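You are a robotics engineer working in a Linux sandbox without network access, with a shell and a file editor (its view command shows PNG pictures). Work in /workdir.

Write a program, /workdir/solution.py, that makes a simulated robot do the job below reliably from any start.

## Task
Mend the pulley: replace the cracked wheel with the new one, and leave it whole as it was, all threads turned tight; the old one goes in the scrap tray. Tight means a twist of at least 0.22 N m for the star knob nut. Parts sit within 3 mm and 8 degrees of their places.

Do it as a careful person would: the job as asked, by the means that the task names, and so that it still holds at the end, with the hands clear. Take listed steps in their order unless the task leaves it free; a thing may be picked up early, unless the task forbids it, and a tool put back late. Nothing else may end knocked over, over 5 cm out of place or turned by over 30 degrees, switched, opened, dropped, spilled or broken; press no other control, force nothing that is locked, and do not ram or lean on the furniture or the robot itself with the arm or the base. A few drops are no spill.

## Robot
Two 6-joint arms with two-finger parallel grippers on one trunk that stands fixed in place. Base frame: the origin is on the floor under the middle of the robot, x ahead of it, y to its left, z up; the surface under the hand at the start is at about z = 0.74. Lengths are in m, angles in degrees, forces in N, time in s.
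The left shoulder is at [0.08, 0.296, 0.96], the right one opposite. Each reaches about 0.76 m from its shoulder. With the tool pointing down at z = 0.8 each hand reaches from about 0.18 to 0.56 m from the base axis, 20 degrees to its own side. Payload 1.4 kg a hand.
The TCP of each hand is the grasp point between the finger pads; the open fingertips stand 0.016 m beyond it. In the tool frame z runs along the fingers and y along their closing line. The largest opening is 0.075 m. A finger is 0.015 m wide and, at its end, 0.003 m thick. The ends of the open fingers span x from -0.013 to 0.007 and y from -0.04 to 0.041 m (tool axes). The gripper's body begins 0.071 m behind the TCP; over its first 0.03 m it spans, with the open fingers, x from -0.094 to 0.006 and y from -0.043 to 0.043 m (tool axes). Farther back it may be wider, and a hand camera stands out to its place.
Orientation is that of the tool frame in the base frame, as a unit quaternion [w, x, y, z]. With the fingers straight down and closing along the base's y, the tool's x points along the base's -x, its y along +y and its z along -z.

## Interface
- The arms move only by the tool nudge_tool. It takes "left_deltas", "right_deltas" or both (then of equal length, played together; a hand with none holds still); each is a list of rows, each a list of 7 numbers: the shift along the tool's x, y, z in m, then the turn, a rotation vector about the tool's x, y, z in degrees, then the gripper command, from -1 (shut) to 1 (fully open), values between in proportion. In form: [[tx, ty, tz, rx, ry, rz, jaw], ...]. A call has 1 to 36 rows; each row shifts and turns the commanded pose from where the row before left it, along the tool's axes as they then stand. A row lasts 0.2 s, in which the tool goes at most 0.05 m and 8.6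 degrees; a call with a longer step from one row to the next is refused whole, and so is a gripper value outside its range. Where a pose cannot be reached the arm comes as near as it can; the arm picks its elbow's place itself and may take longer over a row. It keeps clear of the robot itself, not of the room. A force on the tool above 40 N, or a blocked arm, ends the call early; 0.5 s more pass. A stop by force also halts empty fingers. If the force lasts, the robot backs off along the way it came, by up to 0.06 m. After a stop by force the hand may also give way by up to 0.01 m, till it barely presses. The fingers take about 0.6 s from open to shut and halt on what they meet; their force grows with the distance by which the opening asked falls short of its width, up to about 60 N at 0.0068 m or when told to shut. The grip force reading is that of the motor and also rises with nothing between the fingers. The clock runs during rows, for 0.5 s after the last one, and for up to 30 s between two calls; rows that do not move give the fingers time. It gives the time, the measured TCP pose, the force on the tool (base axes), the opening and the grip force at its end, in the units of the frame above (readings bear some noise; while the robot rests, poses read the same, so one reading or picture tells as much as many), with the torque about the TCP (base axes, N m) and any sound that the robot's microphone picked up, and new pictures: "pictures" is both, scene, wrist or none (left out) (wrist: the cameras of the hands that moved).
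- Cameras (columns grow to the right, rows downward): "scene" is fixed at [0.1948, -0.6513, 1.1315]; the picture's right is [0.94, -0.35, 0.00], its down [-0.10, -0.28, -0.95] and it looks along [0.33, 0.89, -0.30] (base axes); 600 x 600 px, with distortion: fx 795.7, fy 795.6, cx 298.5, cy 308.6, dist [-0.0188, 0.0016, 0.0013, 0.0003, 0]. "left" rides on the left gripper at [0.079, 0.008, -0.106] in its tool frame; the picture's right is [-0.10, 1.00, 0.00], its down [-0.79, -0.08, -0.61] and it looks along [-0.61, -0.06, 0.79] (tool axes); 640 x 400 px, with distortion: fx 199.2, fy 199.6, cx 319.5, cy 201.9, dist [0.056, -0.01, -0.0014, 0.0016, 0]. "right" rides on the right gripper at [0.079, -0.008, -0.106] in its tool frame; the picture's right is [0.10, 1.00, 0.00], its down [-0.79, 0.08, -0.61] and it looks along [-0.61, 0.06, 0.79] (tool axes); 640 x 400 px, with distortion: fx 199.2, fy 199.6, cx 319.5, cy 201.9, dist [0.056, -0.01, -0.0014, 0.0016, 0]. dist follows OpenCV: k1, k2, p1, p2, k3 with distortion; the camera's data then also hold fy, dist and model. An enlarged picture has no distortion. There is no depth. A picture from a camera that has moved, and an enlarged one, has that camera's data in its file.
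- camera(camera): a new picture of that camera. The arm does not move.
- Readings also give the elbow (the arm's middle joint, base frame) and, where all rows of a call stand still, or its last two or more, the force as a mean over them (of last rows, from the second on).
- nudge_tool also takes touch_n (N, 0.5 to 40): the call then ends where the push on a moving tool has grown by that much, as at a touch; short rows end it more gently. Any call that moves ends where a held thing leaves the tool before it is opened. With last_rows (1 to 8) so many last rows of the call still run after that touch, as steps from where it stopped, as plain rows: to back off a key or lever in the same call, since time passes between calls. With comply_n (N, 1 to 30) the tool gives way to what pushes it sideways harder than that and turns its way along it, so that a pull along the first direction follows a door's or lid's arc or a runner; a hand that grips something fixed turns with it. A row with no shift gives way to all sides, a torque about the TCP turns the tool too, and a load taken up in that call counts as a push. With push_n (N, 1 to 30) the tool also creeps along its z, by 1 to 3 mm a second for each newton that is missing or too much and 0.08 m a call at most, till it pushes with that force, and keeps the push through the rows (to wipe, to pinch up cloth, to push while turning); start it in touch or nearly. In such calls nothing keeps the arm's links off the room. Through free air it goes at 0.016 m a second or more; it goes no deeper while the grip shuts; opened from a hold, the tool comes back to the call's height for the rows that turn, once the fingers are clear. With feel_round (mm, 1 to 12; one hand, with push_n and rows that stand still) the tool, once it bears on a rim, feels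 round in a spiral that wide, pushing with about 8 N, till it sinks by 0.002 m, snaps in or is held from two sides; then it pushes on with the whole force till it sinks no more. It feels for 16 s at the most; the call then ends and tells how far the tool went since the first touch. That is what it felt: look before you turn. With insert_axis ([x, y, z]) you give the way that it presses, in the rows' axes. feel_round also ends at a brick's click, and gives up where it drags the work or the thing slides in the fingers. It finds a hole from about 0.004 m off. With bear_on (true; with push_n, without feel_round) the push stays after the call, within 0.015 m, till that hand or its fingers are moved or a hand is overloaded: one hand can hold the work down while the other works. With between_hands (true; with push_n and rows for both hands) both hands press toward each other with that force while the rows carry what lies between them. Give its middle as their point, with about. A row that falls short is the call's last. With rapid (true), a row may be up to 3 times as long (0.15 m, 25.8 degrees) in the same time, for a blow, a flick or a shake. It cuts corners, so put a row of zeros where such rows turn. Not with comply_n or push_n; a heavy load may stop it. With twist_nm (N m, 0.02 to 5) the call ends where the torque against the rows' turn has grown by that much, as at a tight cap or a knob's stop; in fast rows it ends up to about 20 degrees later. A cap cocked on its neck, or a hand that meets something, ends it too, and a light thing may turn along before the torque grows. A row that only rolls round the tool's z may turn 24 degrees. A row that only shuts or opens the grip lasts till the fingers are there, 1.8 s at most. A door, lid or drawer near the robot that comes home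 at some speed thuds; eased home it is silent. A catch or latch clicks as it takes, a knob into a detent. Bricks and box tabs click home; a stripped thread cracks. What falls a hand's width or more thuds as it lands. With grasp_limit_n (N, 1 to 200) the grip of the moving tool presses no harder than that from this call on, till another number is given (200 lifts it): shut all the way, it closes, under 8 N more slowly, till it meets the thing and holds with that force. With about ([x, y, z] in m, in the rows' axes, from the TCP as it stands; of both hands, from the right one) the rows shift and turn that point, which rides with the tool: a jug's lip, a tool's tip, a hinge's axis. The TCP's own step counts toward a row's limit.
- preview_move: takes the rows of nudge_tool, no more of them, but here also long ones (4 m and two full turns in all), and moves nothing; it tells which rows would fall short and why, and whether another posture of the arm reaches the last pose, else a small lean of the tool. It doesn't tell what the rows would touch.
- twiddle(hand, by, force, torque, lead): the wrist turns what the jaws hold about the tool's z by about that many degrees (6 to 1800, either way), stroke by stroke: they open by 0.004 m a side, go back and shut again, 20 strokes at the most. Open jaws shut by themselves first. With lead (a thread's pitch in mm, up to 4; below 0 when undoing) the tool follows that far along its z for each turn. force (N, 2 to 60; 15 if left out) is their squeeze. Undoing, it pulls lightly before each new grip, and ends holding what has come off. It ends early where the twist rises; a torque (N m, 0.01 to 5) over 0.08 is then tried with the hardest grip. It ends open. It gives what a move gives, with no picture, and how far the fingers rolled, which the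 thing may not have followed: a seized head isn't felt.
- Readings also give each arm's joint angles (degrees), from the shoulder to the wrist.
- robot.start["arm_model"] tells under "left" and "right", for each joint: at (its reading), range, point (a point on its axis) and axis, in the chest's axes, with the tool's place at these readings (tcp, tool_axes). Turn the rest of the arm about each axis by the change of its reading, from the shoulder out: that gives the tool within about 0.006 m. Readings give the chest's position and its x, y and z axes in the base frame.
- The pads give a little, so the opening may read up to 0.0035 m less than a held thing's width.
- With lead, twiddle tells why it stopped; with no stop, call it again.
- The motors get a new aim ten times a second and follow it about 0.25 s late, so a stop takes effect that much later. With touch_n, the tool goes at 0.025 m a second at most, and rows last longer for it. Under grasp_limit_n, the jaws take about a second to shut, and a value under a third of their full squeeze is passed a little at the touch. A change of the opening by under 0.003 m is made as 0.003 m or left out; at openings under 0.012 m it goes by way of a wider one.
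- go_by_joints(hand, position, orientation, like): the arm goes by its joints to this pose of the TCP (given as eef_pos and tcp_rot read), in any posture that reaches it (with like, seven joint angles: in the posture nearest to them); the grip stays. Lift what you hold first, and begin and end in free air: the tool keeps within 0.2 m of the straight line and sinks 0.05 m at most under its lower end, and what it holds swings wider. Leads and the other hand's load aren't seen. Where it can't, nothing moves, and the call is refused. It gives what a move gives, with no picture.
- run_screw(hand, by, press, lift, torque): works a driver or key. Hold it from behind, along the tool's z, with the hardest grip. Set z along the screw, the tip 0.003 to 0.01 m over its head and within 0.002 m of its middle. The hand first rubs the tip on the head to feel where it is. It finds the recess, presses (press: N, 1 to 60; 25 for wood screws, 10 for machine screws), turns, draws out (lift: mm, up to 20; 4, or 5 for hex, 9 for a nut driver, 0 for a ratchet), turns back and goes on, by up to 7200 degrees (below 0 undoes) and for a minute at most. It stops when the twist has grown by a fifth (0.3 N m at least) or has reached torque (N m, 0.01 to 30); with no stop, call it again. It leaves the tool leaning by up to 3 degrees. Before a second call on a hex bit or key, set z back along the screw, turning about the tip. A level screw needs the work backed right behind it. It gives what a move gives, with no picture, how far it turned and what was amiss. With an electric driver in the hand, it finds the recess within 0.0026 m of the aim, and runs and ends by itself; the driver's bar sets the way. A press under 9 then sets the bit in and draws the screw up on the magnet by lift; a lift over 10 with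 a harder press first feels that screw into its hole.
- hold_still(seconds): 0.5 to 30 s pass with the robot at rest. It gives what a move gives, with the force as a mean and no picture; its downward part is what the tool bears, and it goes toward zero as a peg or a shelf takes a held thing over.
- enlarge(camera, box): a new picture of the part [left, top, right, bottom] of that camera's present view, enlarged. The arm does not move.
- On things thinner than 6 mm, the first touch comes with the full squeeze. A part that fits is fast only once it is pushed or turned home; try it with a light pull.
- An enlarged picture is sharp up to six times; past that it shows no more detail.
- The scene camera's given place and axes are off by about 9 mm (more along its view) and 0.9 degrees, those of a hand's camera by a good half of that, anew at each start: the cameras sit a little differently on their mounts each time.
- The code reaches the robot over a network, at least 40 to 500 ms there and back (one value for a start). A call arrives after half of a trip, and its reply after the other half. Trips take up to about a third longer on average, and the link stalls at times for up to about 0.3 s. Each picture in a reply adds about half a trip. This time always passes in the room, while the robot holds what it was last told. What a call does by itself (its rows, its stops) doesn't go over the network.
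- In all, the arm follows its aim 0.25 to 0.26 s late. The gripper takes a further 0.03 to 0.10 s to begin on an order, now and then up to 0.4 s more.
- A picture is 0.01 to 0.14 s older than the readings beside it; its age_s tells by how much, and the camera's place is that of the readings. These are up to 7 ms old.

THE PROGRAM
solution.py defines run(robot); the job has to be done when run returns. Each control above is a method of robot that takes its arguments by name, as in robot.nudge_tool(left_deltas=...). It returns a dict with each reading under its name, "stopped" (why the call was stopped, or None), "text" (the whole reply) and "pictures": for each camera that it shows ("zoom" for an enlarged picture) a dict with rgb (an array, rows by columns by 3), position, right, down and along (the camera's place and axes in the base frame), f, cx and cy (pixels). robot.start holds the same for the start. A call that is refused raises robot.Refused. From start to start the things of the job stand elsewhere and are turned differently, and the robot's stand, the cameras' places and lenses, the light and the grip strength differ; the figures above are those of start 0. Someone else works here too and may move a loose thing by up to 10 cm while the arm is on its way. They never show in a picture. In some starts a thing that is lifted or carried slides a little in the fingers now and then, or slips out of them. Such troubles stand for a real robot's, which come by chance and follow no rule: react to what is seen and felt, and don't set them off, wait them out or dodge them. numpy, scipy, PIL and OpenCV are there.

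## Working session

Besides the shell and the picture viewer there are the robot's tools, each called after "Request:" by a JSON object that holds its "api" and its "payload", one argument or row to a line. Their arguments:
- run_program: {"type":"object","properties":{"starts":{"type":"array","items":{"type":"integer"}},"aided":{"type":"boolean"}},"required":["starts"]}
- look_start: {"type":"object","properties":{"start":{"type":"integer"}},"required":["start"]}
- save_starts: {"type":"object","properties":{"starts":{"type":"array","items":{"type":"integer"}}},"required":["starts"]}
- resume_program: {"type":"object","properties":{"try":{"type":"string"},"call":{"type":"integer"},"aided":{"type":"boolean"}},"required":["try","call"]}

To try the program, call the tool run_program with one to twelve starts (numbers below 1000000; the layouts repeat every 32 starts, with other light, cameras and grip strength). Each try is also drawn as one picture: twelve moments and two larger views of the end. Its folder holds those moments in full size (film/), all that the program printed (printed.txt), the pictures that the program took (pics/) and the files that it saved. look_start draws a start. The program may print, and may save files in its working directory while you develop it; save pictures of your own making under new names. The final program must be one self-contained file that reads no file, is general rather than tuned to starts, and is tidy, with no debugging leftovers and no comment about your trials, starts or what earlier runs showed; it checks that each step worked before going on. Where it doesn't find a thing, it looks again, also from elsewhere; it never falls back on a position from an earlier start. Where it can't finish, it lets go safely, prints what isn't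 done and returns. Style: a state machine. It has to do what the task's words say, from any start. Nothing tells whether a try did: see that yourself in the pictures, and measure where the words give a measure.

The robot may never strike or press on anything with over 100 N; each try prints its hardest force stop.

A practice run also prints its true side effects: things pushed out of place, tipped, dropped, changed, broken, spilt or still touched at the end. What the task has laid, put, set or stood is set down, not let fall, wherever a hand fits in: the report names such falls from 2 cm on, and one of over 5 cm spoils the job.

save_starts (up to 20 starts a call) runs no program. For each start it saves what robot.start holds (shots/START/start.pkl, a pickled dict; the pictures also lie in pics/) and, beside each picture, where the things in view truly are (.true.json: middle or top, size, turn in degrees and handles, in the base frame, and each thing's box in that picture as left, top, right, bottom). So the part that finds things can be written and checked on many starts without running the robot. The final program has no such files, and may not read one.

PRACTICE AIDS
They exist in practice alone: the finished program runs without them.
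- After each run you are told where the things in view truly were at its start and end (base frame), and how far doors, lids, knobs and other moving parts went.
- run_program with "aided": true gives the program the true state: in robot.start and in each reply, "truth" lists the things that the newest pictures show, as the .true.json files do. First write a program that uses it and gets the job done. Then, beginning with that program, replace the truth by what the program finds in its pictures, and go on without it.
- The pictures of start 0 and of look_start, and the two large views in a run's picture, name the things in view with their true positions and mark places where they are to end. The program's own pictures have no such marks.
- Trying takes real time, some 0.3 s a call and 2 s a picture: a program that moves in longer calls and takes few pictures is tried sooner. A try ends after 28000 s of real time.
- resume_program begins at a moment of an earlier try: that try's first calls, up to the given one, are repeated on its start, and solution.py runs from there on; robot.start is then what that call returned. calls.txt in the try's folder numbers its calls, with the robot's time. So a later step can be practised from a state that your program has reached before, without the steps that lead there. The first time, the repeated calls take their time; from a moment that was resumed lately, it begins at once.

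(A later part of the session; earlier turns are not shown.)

Request:
{"api": "run_program", "payload": {
  "starts": [113,114,115,116,117,118,119,120,121,122,123,124]
}}

```text
start 113: the program ran to its end; ended at 1772 s after 800 calls; force stops 0; side effects: none; picture: runs/036_start113/film.png
truly, at the start (base frame, m): small black wheel middle [0.505, 0.034, 0.768], turned -90.0 degrees; new wheel middle [0.485, -0.095, 0.759], turned -90.0 degrees; pulley block cover middle [0.505, 0.07, 0.793], turned -90.0 degrees; thick washer middle [0.505, 0.106, 0.798], turned -90.0 degrees; thick washer middle [0.505, 0.034, 0.798], turned -90.0 degrees; star knob nut middle [0.505, 0.106, 0.81], turned -90.0 degrees; star knob nut middle [0.505, 0.034, 0.81], turned -90.0 degrees; cracked wheel middle [0.505, 0.106, 0.768], turned -90.0 degrees; scrap top [0.515, -0.22, 0.753], turned -90.0 degrees; pulley block base middle [0.505, 0.07, 0.778], turned -90.0 degrees; pulley project board middle [0.55, 0.07, 0.749], turned -90.0 degrees; scrap tray middle [0.515, -0.22, 0.761], turned -90.0 degrees
truly, at the end (base frame, m): small black wheel middle [0.504, 0.034, 0.768], turned -90.0 degrees; new wheel middle [0.505, 0.106, 0.768], turned -71.0 degrees; pulley block cover middle [0.506, 0.07, 0.793], turned -91.0 degrees; thick washer middle [0.506, 0.106, 0.798], turned -97.0 degrees; thick washer middle [0.504, 0.034, 0.798], turned -105.0 degrees; star knob nut middle [0.506, 0.106, 0.81], turned -1.0 degrees; star knob nut middle [0.505, 0.034, 0.81], turned 2.0 degrees; cracked wheel middle [0.515, -0.221, 0.763], turned -131.0 degrees; scrap top [0.515, -0.22, 0.753], turned -90.0 degrees; pulley block base middle [0.505, 0.07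, 0.778], turned -91.0 degrees; pulley project board middle [0.55, 0.07, 0.749], turned -90.0 degrees; scrap tray middle [0.515, -0.22, 0.761], turned -90.0 degrees
The pulley is mended, its knobs are tight and the cracked wheel lies in the scrap tray.

start 114: the program ran to its end; ended at 1797 s after 784 calls; force stops 0; side effects: none; picture: runs/036_start114/film.png
truly, at the start (base frame, m): small black wheel middle [0.505, 0.084, 0.768], turned -90.0 degrees; new wheel middle [0.485, -0.045, 0.759], turned -90.0 degrees; pulley block cover middle [0.505, 0.12, 0.793], turned -90.0 degrees; thick washer middle [0.505, 0.156, 0.798], turned -90.0 degrees; thick washer middle [0.505, 0.084, 0.798], turned -90.0 degrees; star knob nut middle [0.505, 0.156, 0.81], turned -90.0 degrees; star knob nut middle [0.505, 0.084, 0.81], turned -90.0 degrees; cracked wheel middle [0.505, 0.156, 0.768], turned -90.0 degrees; scrap top [0.515, -0.17, 0.753], turned -90.0 degrees; pulley block base middle [0.505, 0.12, 0.778], turned -90.0 degrees; scrap tray middle [0.515, -0.17, 0.761], turned -90.0 degrees; pulley project board middle [0.55, 0.12, 0.749], turned -90.0 degrees
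truly, at the end (base frame, m): small black wheel middle [0.505, 0.084, 0.768], turned -91.0 degrees; new wheel middle [0.505, 0.156, 0.768], turned -85.0 degrees; pulley block cover middle [0.506, 0.119, 0.793], turned -91.0 degrees; thick washer middle [0.506, 0.155, 0.798], turned -91.0 degrees; thick washer middle [0.504, 0.083, 0.798], turned -101.0 degrees; star knob nut middle [0.505, 0.156, 0.81], turned 2.0 degrees; star knob nut middle [0.505, 0.084, 0.81], turned -4.0 degrees; cracked wheel middle [0.515, -0.171, 0.763], turned -127.0 degrees; scrap top [0.515, -0.17, 0.753], turned -90.0 degrees; pulley block base middle [0.505, 0.12, 0.778], turned -91.0 degrees; scrap tray middle [0.515, -0.17, 0.761], turned -90.0 degrees; pulley project board middle [0.55, 0.12, 0.749], turned -90.0 degrees
The pulley is mended, its knobs are tight and the cracked wheel lies in the scrap tray.

start 115: the program ran to its end; ended at 1469 s after 743 calls; force stops 0; side effects: none; picture: runs/036_start115/film.png
truly, at the start (base frame, m): small black wheel middle [0.505, 0.084, 0.768], turned -90.0 degrees; new wheel middle [0.49, 0.0, 0.759], turned 105.0 degrees; pulley block cover middle [0.505, 0.12, 0.793], turned -90.0 degrees; thick washer middle [0.505, 0.156, 0.798], turned -90.0 degrees; brass spacer middle [0.505, 0.084, 0.784], turned -90.0 degrees; thick washer middle [0.505, 0.084, 0.798], turned -90.0 degrees; star knob nut middle [0.505, 0.156, 0.81], turned -90.0 degrees; star knob nut middle [0.505, 0.084, 0.81], turned -90.0 degrees; cracked wheel middle [0.505, 0.156, 0.768], turned -90.0 degrees; scrap top [0.526, -0.123, 0.753], turned -107.0 degrees; scrap tray middle [0.526, -0.123, 0.761], turned -107.0 degrees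; pulley block base middle [0.505, 0.12, 0.778], turned -90.0 degrees; pulley project board middle [0.55, 0.12, 0.749], turned -90.0 degrees
truly, at the end (base frame, m): small black wheel middle [0.504, 0.084, 0.768], turned -90.0 degrees; new wheel middle [0.505, 0.156, 0.768], turned 136.0 degrees; pulley block cover middle [0.504, 0.12, 0.793], turned -91.0 degrees; thick washer middle [0.505, 0.155, 0.798], turned -91.0 degrees; brass spacer middle [0.504, 0.084, 0.784], turned -90.0 degrees; thick washer middle [0.504, 0.084, 0.798], turned -101.0 degrees; star knob nut middle [0.505, 0.155, 0.81], turned 3.0 degrees; star knob nut middle [0.505, 0.083, 0.81], turned -5.0 degrees; cracked wheel middle [0.533, -0.128, 0.763], turned -99.0 degrees; scrap top [0.526, -0.123, 0.753], turned -107.0 degrees; scrap tray middle [0.526, -0.123, 0.761], turned -107.0 degrees; pulley block base middle [0.505, 0.119, 0.778], turned -91.0 degrees; pulley project board middle [0.55, 0.12, 0.749], turned -90.0 degrees
The pulley is mended, its knobs are tight and the cracked wheel lies in the scrap tray.

start 116: the program ran to its end; ended at 1630 s after 806 calls; force stops 0; side effects: none; picture: runs/036_start116/film.png
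truly, at the start (base frame, m): small black wheel middle [0.555, 0.184, 0.768], turned -90.0 degrees; new wheel middle [0.535, 0.055, 0.759], turned -90.0 degrees; pulley block cover middle [0.555, 0.22, 0.793], turned -90.0 degrees; thick washer middle [0.555, 0.256, 0.798], turned -90.0 degrees; thick washer middle [0.555, 0.184, 0.798], turned -90.0 degrees; star knob nut middle [0.555, 0.256, 0.81], turned -90.0 degrees; star knob nut middle [0.555, 0.184, 0.81], turned -90.0 degrees; cracked wheel middle [0.555, 0.256, 0.768], turned -90.0 degrees; scrap top [0.565, -0.07, 0.753], turned -90.0 degrees; pulley block base middle [0.555, 0.22, 0.778], turned -90.0 degrees; scrap tray middle [0.565, -0.07, 0.761], turned -90.0 degrees; pulley project board middle [0.6, 0.22, 0.749], turned -90.0 degrees
truly, at the end (base frame, m): small black wheel middle [0.555, 0.184, 0.768], turned -91.0 degrees; new wheel middle [0.555, 0.255, 0.768], turned -101.0 degrees; pulley block cover middle [0.554, 0.219, 0.793], turned -90.0 degrees; thick washer middle [0.554, 0.256, 0.798], turned -90.0 degrees; thick washer middle [0.555, 0.183, 0.798], turned -87.0 degrees; star knob nut middle [0.555, 0.255, 0.81], turned 2.0 degrees; star knob nut middle [0.554, 0.183, 0.81], turned 1.0 degrees; cracked wheel middle [0.565, -0.069, 0.763], turned -106.0 degrees; scrap top [0.565, -0.07, 0.753], turned -90.0 degrees; pulley block base middle [0.555, 0.219, 0.778], turned -91.0 degrees; scrap tray middle [0.565, -0.07, 0.761], turned -90.0 degrees; pulley project board middle [0.6, 0.22, 0.749], turned -90.0 degrees
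The pulley is mended, its knobs are tight and the cracked wheel lies in the scrap tray.

start 117: the program ran to its end; ended at 1663 s after 809 calls; force stops 0; side effects: none; picture: runs/036_start117/film.png
truly, at the start (base frame, m): small black wheel middle [0.555, 0.134, 0.768], turned -90.0 degrees; new wheel middle [0.537, 0.041, 0.759], turned -26.0 degrees; pulley block cover middle [0.555, 0.17, 0.793], turned -90.0 degrees; brass spacer middle [0.555, 0.206, 0.784], turned -90.0 degrees; thick washer middle [0.555, 0.206, 0.798], turned -90.0 degrees; brass spacer middle [0.555, 0.134, 0.784], turned -90.0 degrees; thick washer middle [0.555, 0.134, 0.798], turned -90.0 degrees; star knob nut middle [0.555, 0.206, 0.81], turned -90.0 degrees; star knob nut middle [0.555, 0.134, 0.81], turned -90.0 degrees; cracked wheel middle [0.555, 0.206, 0.768], turned -90.0 degrees; scrap top [0.565, -0.12, 0.753], turned -90.0 degrees; pulley block base middle [0.555, 0.17, 0.778], turned -90.0 degrees; scrap tray middle [0.565, -0.12, 0.761], turned -90.0 degrees; pulley project board middle [0.6, 0.17, 0.749], turned -90.0 degrees
truly, at the end (base frame, m): small black wheel middle [0.554, 0.134, 0.768], turned -91.0 degrees; new wheel middle [0.555, 0.206, 0.768], turned -25.0 degrees; pulley block cover middle [0.555, 0.17, 0.793], turned -90.0 degrees; thick washer middle [0.555, 0.205, 0.798], turned -84.0 degrees; brass spacer middle [0.555, 0.134, 0.784], turned -91.0 degrees; thick washer middle [0.554, 0.134, 0.798], turned -92.0 degrees; star knob nut middle [0.556, 0.206, 0.81], turned -114.0 degrees; star knob nut middle [0.555, 0.134, 0.81], turned 2.0 degrees; cracked wheel middle [0.566, -0.119, 0.763], turned -106.0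 degrees; scrap top [0.565, -0.12, 0.753], turned -90.0 degrees; pulley block base middle [0.555, 0.17, 0.778], turned -91.0 degrees; pulley project board middle [0.6, 0.17, 0.749], turned -90.0 degrees; scrap tray middle [0.565, -0.12, 0.761], turned -90.0 degrees
The pulley is mended, its knobs are tight and the cracked wheel lies in the scrap tray.

start 118: the program ran to its end; ended at 1594 s after 725 calls; force stops 0; side effects: none; picture: runs/036_start118/film.png
truly, at the start (base frame, m): small black wheel middle [0.505, 0.134, 0.768], turned -90.0 degrees; new wheel middle [0.48, 0.035, 0.759], turned -8.0 degrees; pulley block cover middle [0.505, 0.17, 0.793], turned -90.0 degrees; thick washer middle [0.505, 0.206, 0.798], turned -90.0 degrees; thick washer middle [0.505, 0.134, 0.798], turned -90.0 degrees; star knob nut middle [0.505, 0.206, 0.81], turned -90.0 degrees; star knob nut middle [0.505, 0.134, 0.81], turned -90.0 degrees; cracked wheel middle [0.505, 0.206, 0.768], turned -90.0 degrees; scrap top [0.515, -0.12, 0.753], turned -90.0 degrees; pulley block base middle [0.505, 0.17, 0.778], turned -90.0 degrees; pulley project board middle [0.55, 0.17, 0.749], turned -90.0 degrees; scrap tray middle [0.515, -0.12, 0.761], turned -90.0 degrees
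truly, at the end (base frame, m): small black wheel middle [0.504, 0.134, 0.768], turned -90.0 degrees; new wheel middle [0.505, 0.205, 0.768], turned -18.0 degrees; pulley block cover middle [0.506, 0.169, 0.793], turned -91.0 degrees; thick washer middle [0.506, 0.206, 0.798], turned -84.0 degrees; thick washer middle [0.504, 0.134, 0.798], turned -95.0 degrees; star knob nut middle [0.506, 0.205, 0.81], turned -109.0 degrees; star knob nut middle [0.505, 0.133, 0.81], turned 2.0 degrees; cracked wheel middle [0.52, -0.126, 0.763], turned -105.0 degrees; scrap top [0.515, -0.12, 0.753], turned -90.0 degrees; pulley block base middle [0.505, 0.169, 0.778], turned -91.0 degrees; pulley project board middle [0.55, 0.17, 0.749], turned -90.0 degrees; scrap tray middle [0.515, -0.12, 0.761], turned -90.0 degrees
STRIP: the cover slipped out of the fingers
The pulley is mended, its knobs are tight and the cracked wheel lies in the scrap tray.

start 119: the program ran to its end; ended at 1463 s after 767 calls; force stops 0; side effects: none; picture: runs/036_start119/film.png
truly, at the start (base frame, m): small black wheel middle [0.505, 0.134, 0.768], turned -90.0 degrees; new wheel middle [0.483, 0.025, 0.759], turned 136.0 degrees; pulley block cover middle [0.505, 0.17, 0.793], turned -90.0 degrees; thick washer middle [0.505, 0.206, 0.798], turned -90.0 degrees; brass spacer middle [0.505, 0.134, 0.784], turned -90.0 degrees; thick washer middle [0.505, 0.134, 0.798], turned -90.0 degrees; star knob nut middle [0.505, 0.206, 0.81], turned -90.0 degrees; star knob nut middle [0.505, 0.134, 0.81], turned -90.0 degrees; cracked wheel middle [0.505, 0.206, 0.768], turned -90.0 degrees; scrap top [0.515, -0.12, 0.753], turned -90.0 degrees; pulley block base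 middle [0.505, 0.17, 0.778], turned -90.0 degrees; pulley project board middle [0.55, 0.17, 0.749], turned -90.0 degrees; scrap tray middle [0.515, -0.12, 0.761], turned -90.0 degrees
truly, at the end (base frame, m): small black wheel middle [0.505, 0.133, 0.768], turned -92.0 degrees; new wheel middle [0.505, 0.206, 0.768], turned 126.0 degrees; pulley block cover middle [0.506, 0.169, 0.793], turned -91.0 degrees; thick washer middle [0.506, 0.206, 0.798], turned -85.0 degrees; brass spacer middle [0.505, 0.134, 0.784], turned -92.0 degrees; thick washer middle [0.505, 0.133, 0.798], turned -95.0 degrees; star knob nut middle [0.506, 0.206, 0.81], turned -112.0 degrees; star knob nut middle [0.505, 0.134, 0.81], turned 1.0 degrees; cracked wheel middle [0.522, -0.13, 0.763], turned -102.0 degrees; scrap top [0.515, -0.12, 0.753], turned -90.0 degrees; pulley block base middle [0.505, 0.17, 0.778], turned -91.0 degrees; pulley project board middle [0.55, 0.17, 0.749], turned -90.0 degrees; scrap tray middle [0.515, -0.12, 0.761], turned -90.0 degrees
The pulley is mended, its knobs are tight and the cracked wheel lies in the scrap tray.

start 120: the program ran to its end; ended at 1639 s after 805 calls; force stops 0; side effects: none; picture: runs/036_start120/film.png
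truly, at the start (base frame, m): small black wheel middle [0.505, 0.034, 0.768], turned -90.0 degrees; new wheel middle [0.485, -0.095, 0.759], turned -90.0 degrees; pulley block cover middle [0.505, 0.07, 0.793], turned -90.0 degrees; thick washer middle [0.505, 0.106, 0.798], turned -90.0 degrees; thick washer middle [0.505, 0.034, 0.798], turned -90.0 degrees; star knob nut middle [0.505, 0.106, 0.81], turned -90.0 degrees; star knob nut middle [0.505, 0.034, 0.81], turned -90.0 degrees; cracked wheel middle [0.505, 0.106, 0.768], turned -90.0 degrees; scrap top [0.515, -0.22, 0.753], turned -90.0 degrees; pulley block base middle [0.505, 0.07, 0.778], turned -90.0 degrees; pulley project board middle [0.55, 0.07, 0.749], turned -90.0 degrees; scrap tray middle [0.515, -0.22, 0.761], turned -90.0 degrees
truly, at the end (base frame, m): small black wheel middle [0.505, 0.033, 0.768], turned -91.0 degrees; new wheel middle [0.505, 0.106, 0.768], turned -84.0 degrees; pulley block cover middle [0.505, 0.07, 0.793], turned -91.0 degrees; thick washer middle [0.506, 0.105, 0.798], turned -95.0 degrees; thick washer middle [0.505, 0.034, 0.798], turned -106.0 degrees; star knob nut middle [0.506, 0.105, 0.81], turned -2.0 degrees; star knob nut middle [0.505, 0.033, 0.81], turned -24.0 degrees; cracked wheel middle [0.515, -0.221, 0.763], turned -132.0 degrees; scrap top [0.515, -0.22, 0.753], turned -90.0 degrees; pulley block base middle [0.505, 0.069, 0.778], turned -91.0 degrees; pulley project board middle [0.55, 0.07, 0.749], turned -90.0 degrees; scrap tray middle [0.515, -0.22, 0.761], turned -90.0 degrees
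The pulley is mended, its knobs are tight and the cracked wheel lies in the scrap tray.

start 121: the program ran to its end; ended at 1484 s after 772 calls; force stops 0; side effects: none; picture: runs/036_start121/film.png
truly, at the start (base frame, m): small black wheel middle [0.505, 0.184, 0.768], turned -90.0 degrees; new wheel middle [0.493, 0.084, 0.759], turned 85.0 degrees; pulley block cover middle [0.505, 0.22, 0.793], turned -90.0 degrees; thick washer middle [0.505, 0.256, 0.798], turned -90.0 degrees; thick washer middle [0.505, 0.184, 0.798], turned -90.0 degrees; star knob nut middle [0.505, 0.256, 0.81], turned -90.0 degrees; star knob nut middle [0.505, 0.184, 0.81], turned -90.0 degrees; cracked wheel middle [0.505, 0.256, 0.768], turned -90.0 degrees; scrap top [0.515, -0.07, 0.753], turned -90.0 degrees; pulley block base middle [0.505, 0.22, 0.778], turned -90.0 degrees; scrap tray middle [0.515, -0.07, 0.761], turned -90.0 degrees; pulley project board middle [0.55, 0.22, 0.749], turned -90.0 degrees
truly, at the end (base frame, m): small black wheel middle [0.505, 0.184, 0.768], turned -89.0 degrees; new wheel middle [0.506, 0.256, 0.768], turned 70.0 degrees; pulley block cover middle [0.506, 0.219, 0.793], turned -91.0 degrees; thick washer middle [0.506, 0.256, 0.798], turned -81.0 degrees; thick washer middle [0.505, 0.184, 0.798], turned -84.0 degrees; star knob nut middle [0.506, 0.256, 0.81], turned -23.0 degrees; star knob nut middle [0.505, 0.184, 0.81], turned 8.0 degrees; cracked wheel middle [0.516, -0.072, 0.763], turned -108.0 degrees; scrap top [0.515, -0.07, 0.753], turned -90.0 degrees; pulley block base middle [0.505, 0.22, 0.778], turned -91.0 degrees; scrap tray middle [0.515, -0.07, 0.761], turned -90.0 degrees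; pulley project board middle [0.55, 0.22, 0.749], turned -90.0 degrees
The pulley is mended, its knobs are tight and the cracked wheel lies in the scrap tray.

start 122: the program ran to its end; ended at 1648 s after 873 calls; force stops 1, the hardest at 46 N; side effects: none; picture: runs/036_start122/film.png
truly, at the start (base frame, m): small black wheel middle [0.505, 0.034, 0.768], turned -90.0 degrees; new wheel middle [0.494, -0.081, 0.759], turned -32.0 degrees; pulley block cover middle [0.505, 0.07, 0.793], turned -90.0 degrees; thick washer middle [0.505, 0.106, 0.798], turned -90.0 degrees; thick washer middle [0.505, 0.034, 0.798], turned -90.0 degrees; star knob nut middle [0.505, 0.106, 0.81], turned -90.0 degrees; star knob nut middle [0.505, 0.034, 0.81], turned -90.0 degrees; cracked wheel middle [0.505, 0.106, 0.768], turned -90.0 degrees; scrap top [0.515, -0.22, 0.753], turned -90.0 degrees; pulley block base middle [0.505, 0.07, 0.778], turned -90.0 degrees; pulley project board middle [0.55, 0.07, 0.749], turned -90.0 degrees; scrap tray middle [0.515, -0.22, 0.761], turned -90.0 degrees
truly, at the end (base frame, m): small black wheel middle [0.505, 0.034, 0.768], turned -95.0 degrees; new wheel middle [0.505, 0.106, 0.768], turned -14.0 degrees; pulley block cover middle [0.504, 0.07, 0.793], turned -91.0 degrees; thick washer middle [0.505, 0.106, 0.798], turned -131.0 degrees; thick washer middle [0.504, 0.034, 0.798], turned -136.0 degrees; star knob nut middle [0.505, 0.106, 0.81], turned -2.0 degrees; star knob nut middle [0.505, 0.034, 0.81], turned -19.0 degrees; cracked wheel middle [0.513, -0.224, 0.763], turned -134.0 degrees; scrap top [0.515, -0.22, 0.753], turned -90.0 degrees; pulley block base middle [0.505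, 0.07, 0.778], turned -91.0 degrees; pulley project board middle [0.55, 0.07, 0.749], turned -90.0 degrees; scrap tray middle [0.515, -0.22, 0.761], turned -90.0 degrees
STRIP: the washer 2 slipped out of the fingers
RECOVER: the washer 2 slipped out of the fingers
The pulley is mended, its knobs are tight and the cracked wheel lies in the scrap tray.

start 123: the program ran to its end; ended at 1821 s after 951 calls; force stops 0; side effects: none; picture: runs/036_start123/film.png
truly, at the start (base frame, m): small black wheel middle [0.505, 0.084, 0.768], turned -90.0 degrees; new wheel middle [0.485, -0.045, 0.759], turned -90.0 degrees; pulley block cover middle [0.505, 0.12, 0.793], turned -90.0 degrees; thick washer middle [0.505, 0.156, 0.798], turned -90.0 degrees; thick washer middle [0.505, 0.084, 0.798], turned -90.0 degrees; star knob nut middle [0.505, 0.156, 0.81], turned -90.0 degrees; star knob nut middle [0.505, 0.084, 0.81], turned -90.0 degrees; cracked wheel middle [0.505, 0.156, 0.768], turned -90.0 degrees; scrap top [0.515, -0.17, 0.753], turned -90.0 degrees; pulley block base middle [0.505, 0.12, 0.778], turned -90.0 degrees; pulley project board middle [0.55, 0.12, 0.749], turned -90.0 degrees; scrap tray middle [0.515, -0.17, 0.761], turned -90.0 degrees
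truly, at the end (base frame, m): small black wheel middle [0.504, 0.084, 0.768], turned -91.0 degrees; new wheel middle [0.505, 0.156, 0.768], turned -89.0 degrees; pulley block cover middle [0.505, 0.12, 0.793], turned -91.0 degrees; thick washer middle [0.505, 0.155, 0.798], turned -93.0 degrees; thick washer middle [0.504, 0.084, 0.798], turned -103.0 degrees; star knob nut middle [0.506, 0.156, 0.81], turned 4.0 degrees; star knob nut middle [0.505, 0.084, 0.81], turned -2.0 degrees; cracked wheel middle [0.517, -0.169, 0.763], turned -127.0 degrees; scrap top [0.516, -0.171, 0.753], turned -90.0 degrees; pulley block base middle [0.505, 0.12, 0.778], turned -91.0 degrees; pulley project board middle [0.55, 0.12, 0.749], turned -90.0 degrees; scrap tray middle [0.516, -0.171, 0.761], turned -90.0 degrees
REBUILD: the washer 1 does not go on
The pulley is mended, its knobs are tight and the cracked wheel lies in the scrap tray.

start 124: the program ran to its end; ended at 1866 s after 880 calls; force stops 0; side effects: none; picture: runs/036_start124/film.png
truly, at the start (base frame, m): small black wheel middle [0.505, 0.134, 0.768], turned -90.0 degrees; new wheel middle [0.478, 0.049, 0.759], turned -173.0 degrees; pulley block cover middle [0.505, 0.17, 0.793], turned -90.0 degrees; thick washer middle [0.505, 0.206, 0.798], turned -90.0 degrees; thick washer middle [0.505, 0.134, 0.798], turned -90.0 degrees; star knob nut middle [0.505, 0.206, 0.81], turned -90.0 degrees; star knob nut middle [0.505, 0.134, 0.81], turned -90.0 degrees; cracked wheel middle [0.505, 0.206, 0.768], turned -90.0 degrees; scrap top [0.515, -0.12, 0.753], turned -90.0 degrees; scrap tray middle [0.515, -0.12, 0.761], turned -90.0 degrees; pulley block base middle [0.505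, 0.17, 0.778], turned -90.0 degrees; pulley project board middle [0.55, 0.17, 0.749], turned -90.0 degrees
truly, at the end (base frame, m): small black wheel middle [0.505, 0.133, 0.768], turned -91.0 degrees; new wheel middle [0.506, 0.205, 0.768], turned -152.0 degrees; pulley block cover middle [0.505, 0.17, 0.793], turned -91.0 degrees; thick washer middle [0.505, 0.206, 0.798], turned -82.0 degrees; thick washer middle [0.504, 0.134, 0.798], turned -94.0 degrees; star knob nut middle [0.505, 0.206, 0.81], turned -109.0 degrees; star knob nut middle [0.505, 0.134, 0.81], turned 4.0 degrees; cracked wheel middle [0.518, -0.123, 0.763], turned -106.0 degrees; scrap top [0.515, -0.12, 0.753], turned -90.0 degrees; scrap tray middle [0.515, -0.12, 0.761], turned -90.0 degrees; pulley block base middle [0.505, 0.17, 0.778], turned -91.0 degrees; pulley project board middle [0.55, 0.17, 0.749], turned -90.0 degrees
REBUILD: the spacer 1 does not sit right
RECOVER: the left hand was stopped on its way
The pulley is mended, its knobs are tight and the cracked wheel lies in the scrap tray.
```

View /workdir/runs/036_start117/film.png

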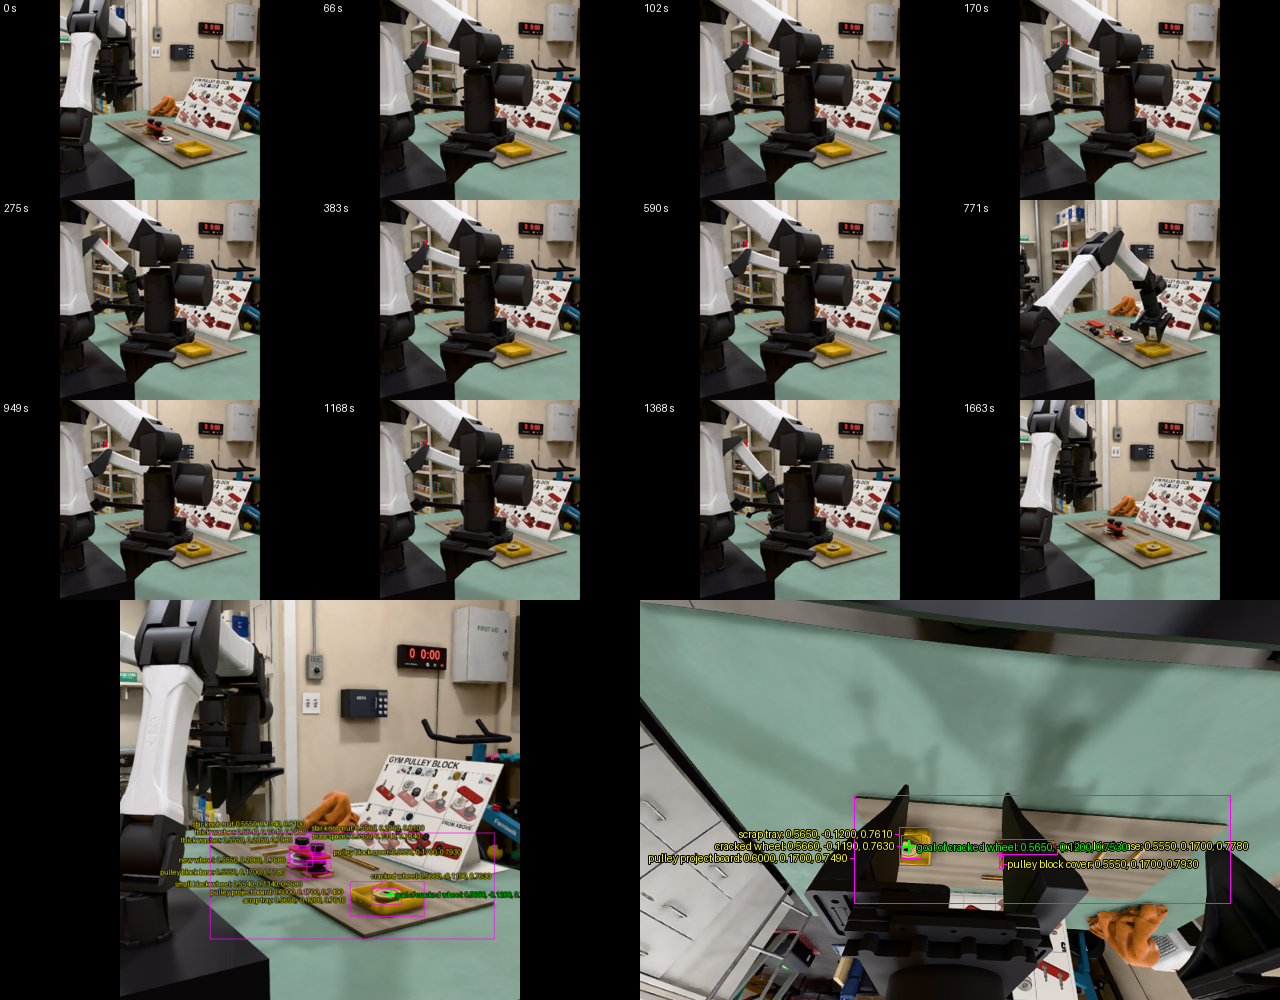

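View /workdir/runs/036_start124/film.png

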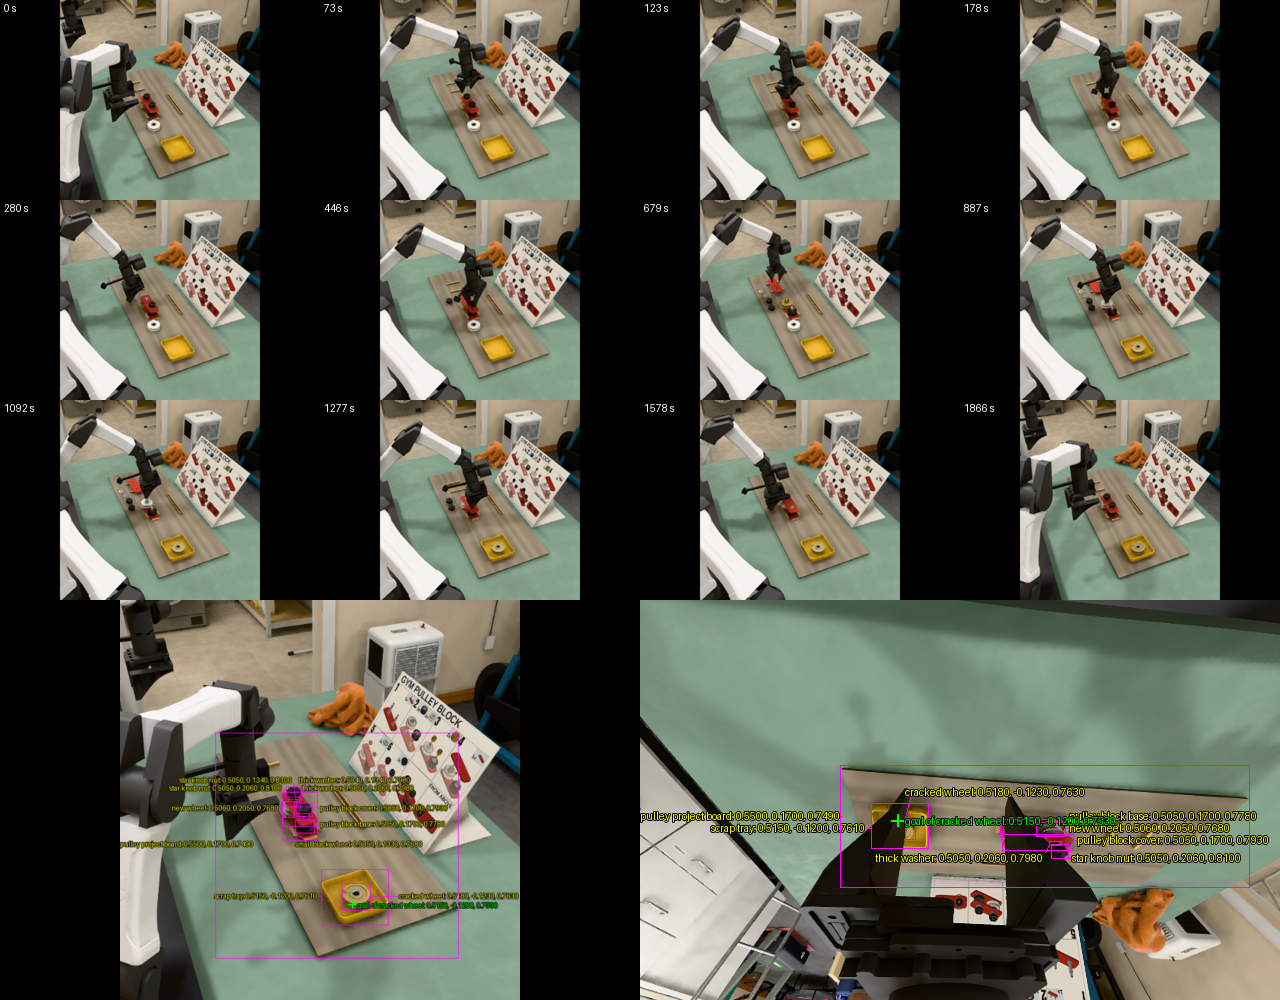

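```bash
cd /workdir && ls runs/036_start124 && ls runs/036_start124/film && ls runs/036_start124/pics | wc -l && head -5 runs/036_start124/calls.txt | cut -c1-400
```

```text
calls.txt
film
film.png
pics
printed.txt
solution.py
00_0s.png
01_73s.png
02_123s.png
03_178s.png
04_280s.png
05_446s.png
06_679s.png
07_887s.png
08_1092s.png
09_1277s.png
10_1578s.png
11_1866s.png
498
1 5.1 s nudge_tool
2 11.5 s nudge_tool
3 13.3 s nudge_tool
4 13.8 s enlarge
5 15.8 s nudge_tool
```

```bash
cd /workdir; ls runs/036_start124/pics | grep png | tr '\n' ' ' | cut -c1-3500; echo; cat mont.py; awk '{print $4}' runs/036_start124/calls.txt | sort | uniq -c; sed -n '480,560p' runs/036_start124/calls.txt | tr '\n' ';'
```

```text
000_left.png 000_right.png 000_scene.png 005_left.png 006_zoom.png 007_left.png 008_zoom.png 009_left.png 011_zoom.png 012_left.png 013_zoom.png 017_right.png 019_right.png 020_zoom.png 021_right.png 022_zoom.png 023_right.png 025_zoom.png 026_right.png 027_zoom.png 032_left.png 034_zoom.png 037_left.png 044_left.png 053_left.png 060_left.png 071_left.png 077_left.png 084_left.png 090_left.png 096_left.png 102_left.png 114_left.png 126_left.png 133_left.png 134_zoom.png 136_left.png 137_zoom.png 139_left.png 148_left.png 151_left.png 153_zoom.png 155_left.png 163_left.png 168_left.png 174_left.png 180_left.png 185_left.png 191_left.png 198_left.png 203_left.png 209_left.png 220_left.png 233_left.png 245_left.png 250_left.png 251_zoom.png 253_left.png 254_zoom.png 258_left.png 266_left.png 269_left.png 274_left.png 275_zoom.png 282_left.png 283_zoom.png 287_left.png 296_left.png 298_left.png 301_left.png 302_zoom.png 304_left.png 305_zoom.png 310_left.png 318_left.png 321_left.png 322_zoom.png 324_left.png 325_zoom.png 328_left.png 329_zoom.png 333_left.png 334_left.png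 342_left.png 346_left.png 349_left.png 350_zoom.png 353_left.png 354_zoom.png 359_left.png 360_zoom.png 361_left.png 370_left.png 373_left.png 377_left.png 378_zoom.png 381_left.png 382_zoom.png 387_left.png 389_zoom.png 390_left.png 402_left.png 404_left.png 407_left.png 408_zoom.png 410_left.png 411_zoom.png 417_left.png 421_left.png 422_zoom.png 438_left.png 439_zoom.png 441_left.png 445_left.png 446_zoom.png 448_left.png 449_zoom.png 454_left.png 456_left.png 457_zoom.png 471_left.png 472_zoom.png 476_left.png 477_zoom.png 479_left.png 480_zoom.png 481_left.png 482_zoom.png 483_left.png 485_left.png 489_left.png 491_left.png 495_left.png 496_zoom.png 499_left.png 500_zoom.png 504_left.png 505_left.png 515_left.png 516_zoom.png 517_left.png 518_zoom.png 520_left.png 522_left.png 523_zoom.png 525_left.png 526_zoom.png 530_left.png 532_left.png 533_zoom.png 540_left.png 541_zoom.png 544_left.png 545_zoom.png 554_left.png 555_zoom.png 558_left.png 559_zoom.png 567_left.png 568_zoom.png 571_left.png 572_zoom.png 588_left.png 589_zoom.png 591_left.png 594_left.png 595_zoom.png 601_left.png 602_zoom.png 606_left.png 608_left.png 609_zoom.png 624_left.png 625_zoom.png 627_left.png 630_left.png 631_zoom.png 636_left.png 637_zoom.png 641_left.png 644_left.png 645_zoom.png 656_left.png 657_zoom.png 658_left.png 661_left.png 662_zoom.png 664_left.png 665_zoom.png 669_left.png 671_left.png 672_zoom.png 678_left.png 679_zoom.png 682_left.png 683_zoom.png 697_left.png 698_zoom.png 700_left.png 703_left.png 704_zoom.png 707_left.png 708_zoom.png 712_left.png 714_left.png 715_zoom.png 724_left.png 725_zoom.png 733_left.png 739_left.png 744_left.png 748_left.png 753_left.png 762_left.png 767_left.png 773_left.png 779_left.png 783_left.png 789_left.png 796_left.png 802_left.png 818_left.png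 821_left.png 822_zoom.png 825_left.png 826_zoom.png 831_left.png 835_left.png 836_zoom.png 846_left.png 847_zoom.png 855_left.png 860_left.png 865_left.png 870_left.png 875_left.png 880_left.png 885_left.png 890_left.png 895_left.png 902_left.png 907_left.png 914_left.png 919_left.png 934_left.png 935_zoom.png 936_zoom.png 940_right.png 941_zoom.png 

import sys
from PIL import Image
def mont(files,out,cols=3,size=None):
    ims=[Image.open(f).convert('RGB') for f in files]
    if size: ims=[i.resize((size,int(size*i.height/i.width)),Image.LANCZOS) for i in ims]
    w=max(i.width for i in ims);h=max(i.height for i in ims)
    W=Image.new('RGB',(w*cols,h*((len(ims)+cols-1)//cols)))
    for k,i in enumerate(ims): W.paste(i,(k%cols*w,k//cols*h))
    W.save(out)
if __name__=='__main__':
    mont(sys.argv[4:],sys.argv[1],int(sys.argv[2]),int(sys.argv[3]) or None)
     49 camera
     77 enlarge
      1 go_by_joints
    753 nudge_tool
480 1028.0 s enlarge;481 1029.9 s nudge_tool;482 1032.0 s nudge_tool;483 1034.0 s nudge_tool;484 1036.0 s nudge_tool;485 1038.0 s nudge_tool;486 1038.3 s camera;487 1038.8 s enlarge;488 1041.2 s nudge_tool;489 1042.9 s nudge_tool;490 1043.2 s camera;491 1043.7 s enlarge;492 1045.5 s nudge_tool;493 1047.2 s nudge_tool;494 1048.7 s nudge_tool;495 1050.4 s nudge_tool;496 1052.0 s nudge_tool;497 1054.0 s nudge_tool;498 1056.1 s nudge_tool;499 1058.1 s nudge_tool;500 1058.4 s camera;501 1058.8 s enlarge;502 1061.3 s nudge_tool;503 1063.0 s nudge_tool;504 1063.3 s camera;505 1063.7 s enlarge;506 1065.6 s nudge_tool;507 1067.2 s nudge_tool;508 1068.8 s nudge_tool;509 1070.4 s nudge_tool;510 1072.4 s nudge_tool;511 1074.4 s nudge_tool;512 1076.4 s nudge_tool;513 1076.7 s camera;514 1077.1 s enlarge;515 1079.8 s nudge_tool;516 1081.3 s nudge_tool;517 1081.6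 s camera;518 1082.0 s enlarge;519 1084.0 s nudge_tool;520 1085.6 s nudge_tool;521 1087.2 s nudge_tool;522 1088.8 s nudge_tool;523 1090.4 s nudge_tool;524 1092.0 s nudge_tool;525 1093.9 s nudge_tool;526 1095.9 s nudge_tool;527 1097.9 s nudge_tool;528 1099.7 s nudge_tool;529 1101.5 s nudge_tool;530 1103.1 s nudge_tool;531 1105.8 s nudge_tool;532 1107.3 s nudge_tool;533 1107.6 s camera;534 1108.1 s enlarge;535 1110.1 s nudge_tool;536 1114.5 s nudge_tool;537 1117.2 s nudge_tool;538 1118.8 s nudge_tool;539 1119.1 s camera;540 1119.5 s enlarge;541 1121.8 s nudge_tool;542 1123.4 s nudge_tool;543 1125.0 s nudge_tool;544 1126.6 s nudge_tool;545 1128.2 s nudge_tool;546 1129.8 s nudge_tool;547 1130.2 s enlarge;548 1132.3 s nudge_tool;549 1134.1 s nudge_tool;550 1136.1 s nudge_tool;551 1140.9 s nudge_tool;552 1143.0 s nudge_tool;553 1143.3 s camera;554 1143.8 s enlarge;555 1145.6 s nudge_tool;556 1147.2 s nudge_tool;557 1148.8 s nudge_tool;558 1150.4 s nudge_tool;559 1152.0 s nudge_tool;560 1154.0 s nudge_tool;
```

```bash
cd /workdir && wc -l src/* && cat src/h_job.py
```

```text
   186 src/a_geom.py
   177 src/b_model.py
   267 src/c_vision.py
   326 src/d_arm.py
   216 src/e_bench.py
   351 src/f_hands.py
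   150 src/g_knobs.py
   371 src/g_more.py
   221 src/h_job.py
   146 src/y_debug.py
  2411 total


# ----------------------------------------------------------------------------------------------
# The job as a state machine
# ----------------------------------------------------------------------------------------------

class State(enum.Enum):
    """Each state is carried out by the method of its name, which gives the next state."""

    SURVEY = "find the block, the new wheel and the scrap tray"
    KNOBS_OFF = "unscrew the knobs"
    STRIP = "take off the washers, the cover and the spacer"
    SCRAP = "put the cracked wheel in the scrap tray"
    REBUILD = "put on the new wheel, the spacer, the cover and the washers"
    KNOBS_ON = "screw the knobs on tight"
    INSPECT = "check the result"
    RECOVER = "take stock after trouble"
    GIVE_UP = "let go safely"
    DONE = "done"


STEPS = list(State)[:7]
MOST_FAILURES = 8                       # of one step, before the job is given up
FIT_ERRORS = (ValueError, cv2.error)    # a fit that breaks down counts as a failed step
FIRST_LOOKS = [((400, 170, 930), -15), ((380, 290, 950), 0), ((380, 40, 950), -35), ((330, 170, 980), -15)]
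PARTS_ROW = np.array([-75.0, 100.0])    # the small parts are laid out about here


class Job(Retrieval):
    def __init__(self, robot):
        super().__init__(robot)
        self.step = State.SURVEY        # the step in hand, to which RECOVER goes back
        self.started = []               # the knobs that were felt to have taken their threads
        self.tight = []                 # the knobs that were turned tight

    def run(self):
        state, failures = State.SURVEY, collections.Counter()
        while state is not State.DONE:
            if state in STEPS:
                self.step = state
            log('==', state.name)
            try:
                state = getattr(self, state.name.lower())()
            except (Trouble, self.robot.Refused, *FIT_ERRORS) as trouble:
                print("%s: %s" % (state.name, trouble))
                log('!!TROUBLE', state.name, trouble)
                failures[self.step] += 1
                if state is State.GIVE_UP:
                    return
                state = State.RECOVER if failures[self.step] < MOST_FAILURES else State.GIVE_UP

    def survey(self):
        self.assume_whole()
        self.meet_board(self.left)
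        for point in ((-20, 60), (20, 0)):
            self.overlook(self.left, point)
            self.look(self.left, (0, 0, 20), 2.0)
        self.assume_whole(max((0, 180), key=self.wheels_match))
        self.fit_block()
        self.choose_rest()
        self.meet_board(self.right)
        for point in ((0, -80), (10, -220)):
            self.overlook(self.right, point)
            self.look(self.right, (*point, 0), 1.7)
        for thing in (self.tray, self.new_wheel):
            for fit in self.spot(thing, (10, -220), 150, 0.45, fallen=False)[:1]:
                self.note_pose(thing, fit)
        for thing in (self.tray, self.new_wheel):
            if not thing.known:
                self.find(thing)
        self.insist_on_all()
        return State.KNOBS_OFF

    def meet_board(self, arm):
        """Let an arm find its own fingers and the block. The right one looks where the left one saw it."""
        self.use(arm)
        for k, (place, heading) in enumerate(FIRST_LOOKS):
            if arm is self.left:
                arm.travel([inverse(arm.board) @ pose(place, attitude(heading, 22))])
            else:
                arm.start_over(self.left.board)
                self.overlook(arm, (0, -20 * k), 170 + 10 * k)
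            if self.calibrate(arm) and self.find_block(arm):
                log('met', arm.side, arm.board[:3, 3])
                return
        raise Trouble("the %s hand does not see the block" % arm.side)

    def wheels_match(self, yaw):
        """How well the last look agrees with the block lying this way round."""
        self.assume_whole(yaw)
        wheels = [self.old_wheel, self.small_wheel]
        support = self.fit_things(wheels, self.old_wheel.pose, spread_of(0.7, 0.2, 0.2, 0.1)).support
        log('way', yaw, support)
        return support

    def knobs_off(self):
        for knob in self.knobs:
            if knob in self.stack:
                self.unscrew(self.use(self.left), knob)
                self.set_down(self.left, self.free_spot(knob, PARTS_ROW, [self.left]))
        return State.STRIP

    def strip(self):
        for thing in (*self.washers, self.cover, self.spacers[0]):
            if thing in self.stack:
                self.move(self.left, thing, self.rest_for(thing, PARTS_ROW, self.left))
        return State.SCRAP

    def hand_over(self, thing, giver, taker):
        """Lay a thing on the board where both arms reach it."""
        self.move(giver, thing, self.free_spot(thing, thing.place, [giver, taker]))

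    def in_tray(self):
        return self.tray.pose @ pose((0, 0, TRAY_FLOOR))

    def scrapped(self):
        return np.abs(apply(inverse(self.in_tray()), self.old_wheel.place)).max() < 28

    def scrap(self):
        wheel = self.old_wheel
        if not self.scrapped():
            arm = self.left if self.plan_grip(self.left, wheel, self.in_tray())[0] > 3 else self.right
            if arm is self.right and (wheel in self.stack or self.plan_grip(arm, wheel, self.in_tray())[0] < 2):
                self.hand_over(wheel, self.left, self.right)
            self.take(arm, wheel, self.in_tray())
            _, heading = self.best_way(arm, wheel, self.in_tray(), tilt_of(arm.tool))
            self.glide(arm, self.holding_at(arm, shifted(self.in_tray(), 36 * UP), heading))
            self.expect(arm, self.tray)
            self.set_down(arm, self.in_tray())
        return State.REBUILD

    def fetch(self, thing):
        """Get a part into the left hand."""
        if thing.place[1] < -60 and self.plan_grip(self.left, thing, self.mounted(thing))[0] < 3:
            self.hand_over(thing, self.right, self.left)
        self.take(self.left, thing, self.mounted(thing))

    def rebuild(self):
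        for thing in (self.new_wheel, self.spacers[0], self.cover, *self.washers):
            if not self.seated(thing):
                self.fetch(thing)
                self.slip_on(self.left)
        return State.KNOBS_ON

    def knobs_on(self):
        for knob in self.knobs:
            if knob not in self.stack:
                self.fetch(knob)
            elif knob not in self.started:
                self.unscrew(self.use(self.left), knob)
            if self.left.load is knob:
                self.start_thread(self.left)
                self.started.append(knob)
            if knob not in self.tight:
                self.screw_down(self.use(self.left), knob)
                self.tight.append(knob)
        return State.INSPECT

    def inspect(self):
        self.overlook(self.use(self.left), self.base.place, 130)
        for knob in self.knobs:
            self.expect(self.left, knob, ON_THREAD)
            if not self.seated(knob):
                self.tight.remove(knob)
                self.step = State.KNOBS_ON
                raise Trouble("the %s is not down on its seat" % knob.name)
        self.overlook(self.use(self.right), self.tray.place)
        self.expect(self.right, self.tray, closely=False)
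        self.expect(self.right, self.old_wheel)
        if not self.scrapped():
            raise Trouble("the cracked wheel is not in the tray")
        self.go_home()
        print("The pulley is mended, its knobs are tight and the cracked wheel lies in the scrap tray.")
        return State.DONE

    def recover(self):
        if self.step is State.SURVEY:
            return State.SURVEY
        arm = self.right if self.left.parked else self.left
        place = arm.tool[:3, 3]
        self.back_off(arm)
        self.find_lost()
        self.check_around(place)
        if arm.load is not None:
            self.find_lost()
            self.put_away(arm)
        self.tidy()
        return self.step if self.scrapped() else min(self.step, State.SCRAP, key=STEPS.index)

    def back_off(self, arm):
        """Take a hand up, leaving a knob behind if its thread holds it."""
        thing = arm.load
        if thing in self.knobs and norm(thing.place - self.mounted(thing, THREAD_END - 1.5)[:3, 3]) < 4.5:
            if not self.comes_free(arm, arm.tool[2, 3]):
                self.leave_on_stud(arm, thing.place[2])
        arm.rise_to(STUD_TOP + 35)

    def put_away(self, arm):
        """Get a hand empty. The cover goes on its studs while something lies across its rails."""
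        thing = arm.load
        if thing is self.cover and not all(self.lies_well(other) for other in self.neighbours(thing, self.rest)):
            self.slip_on(arm)
        elif thing is not None:
            self.set_down(arm, self.rest_for(thing, thing.place, arm))

    def give_up(self):
        print("Not done: %s." % "; ".join(step.value for step in STEPS[STEPS.index(self.step):]))
        arm = self.right if self.left.parked else self.left
        try:
            self.back_off(arm)
            self.put_away(arm)
        except Trouble:
            if arm.load is not None:
                self.press_down(arm, shifted(arm.load.pose, (TABLE - arm.load.top) * UP), None)
                self.let_go(arm)
        self.park(arm)
        return State.DONE


def run(robot):
    Job(robot).run()
```

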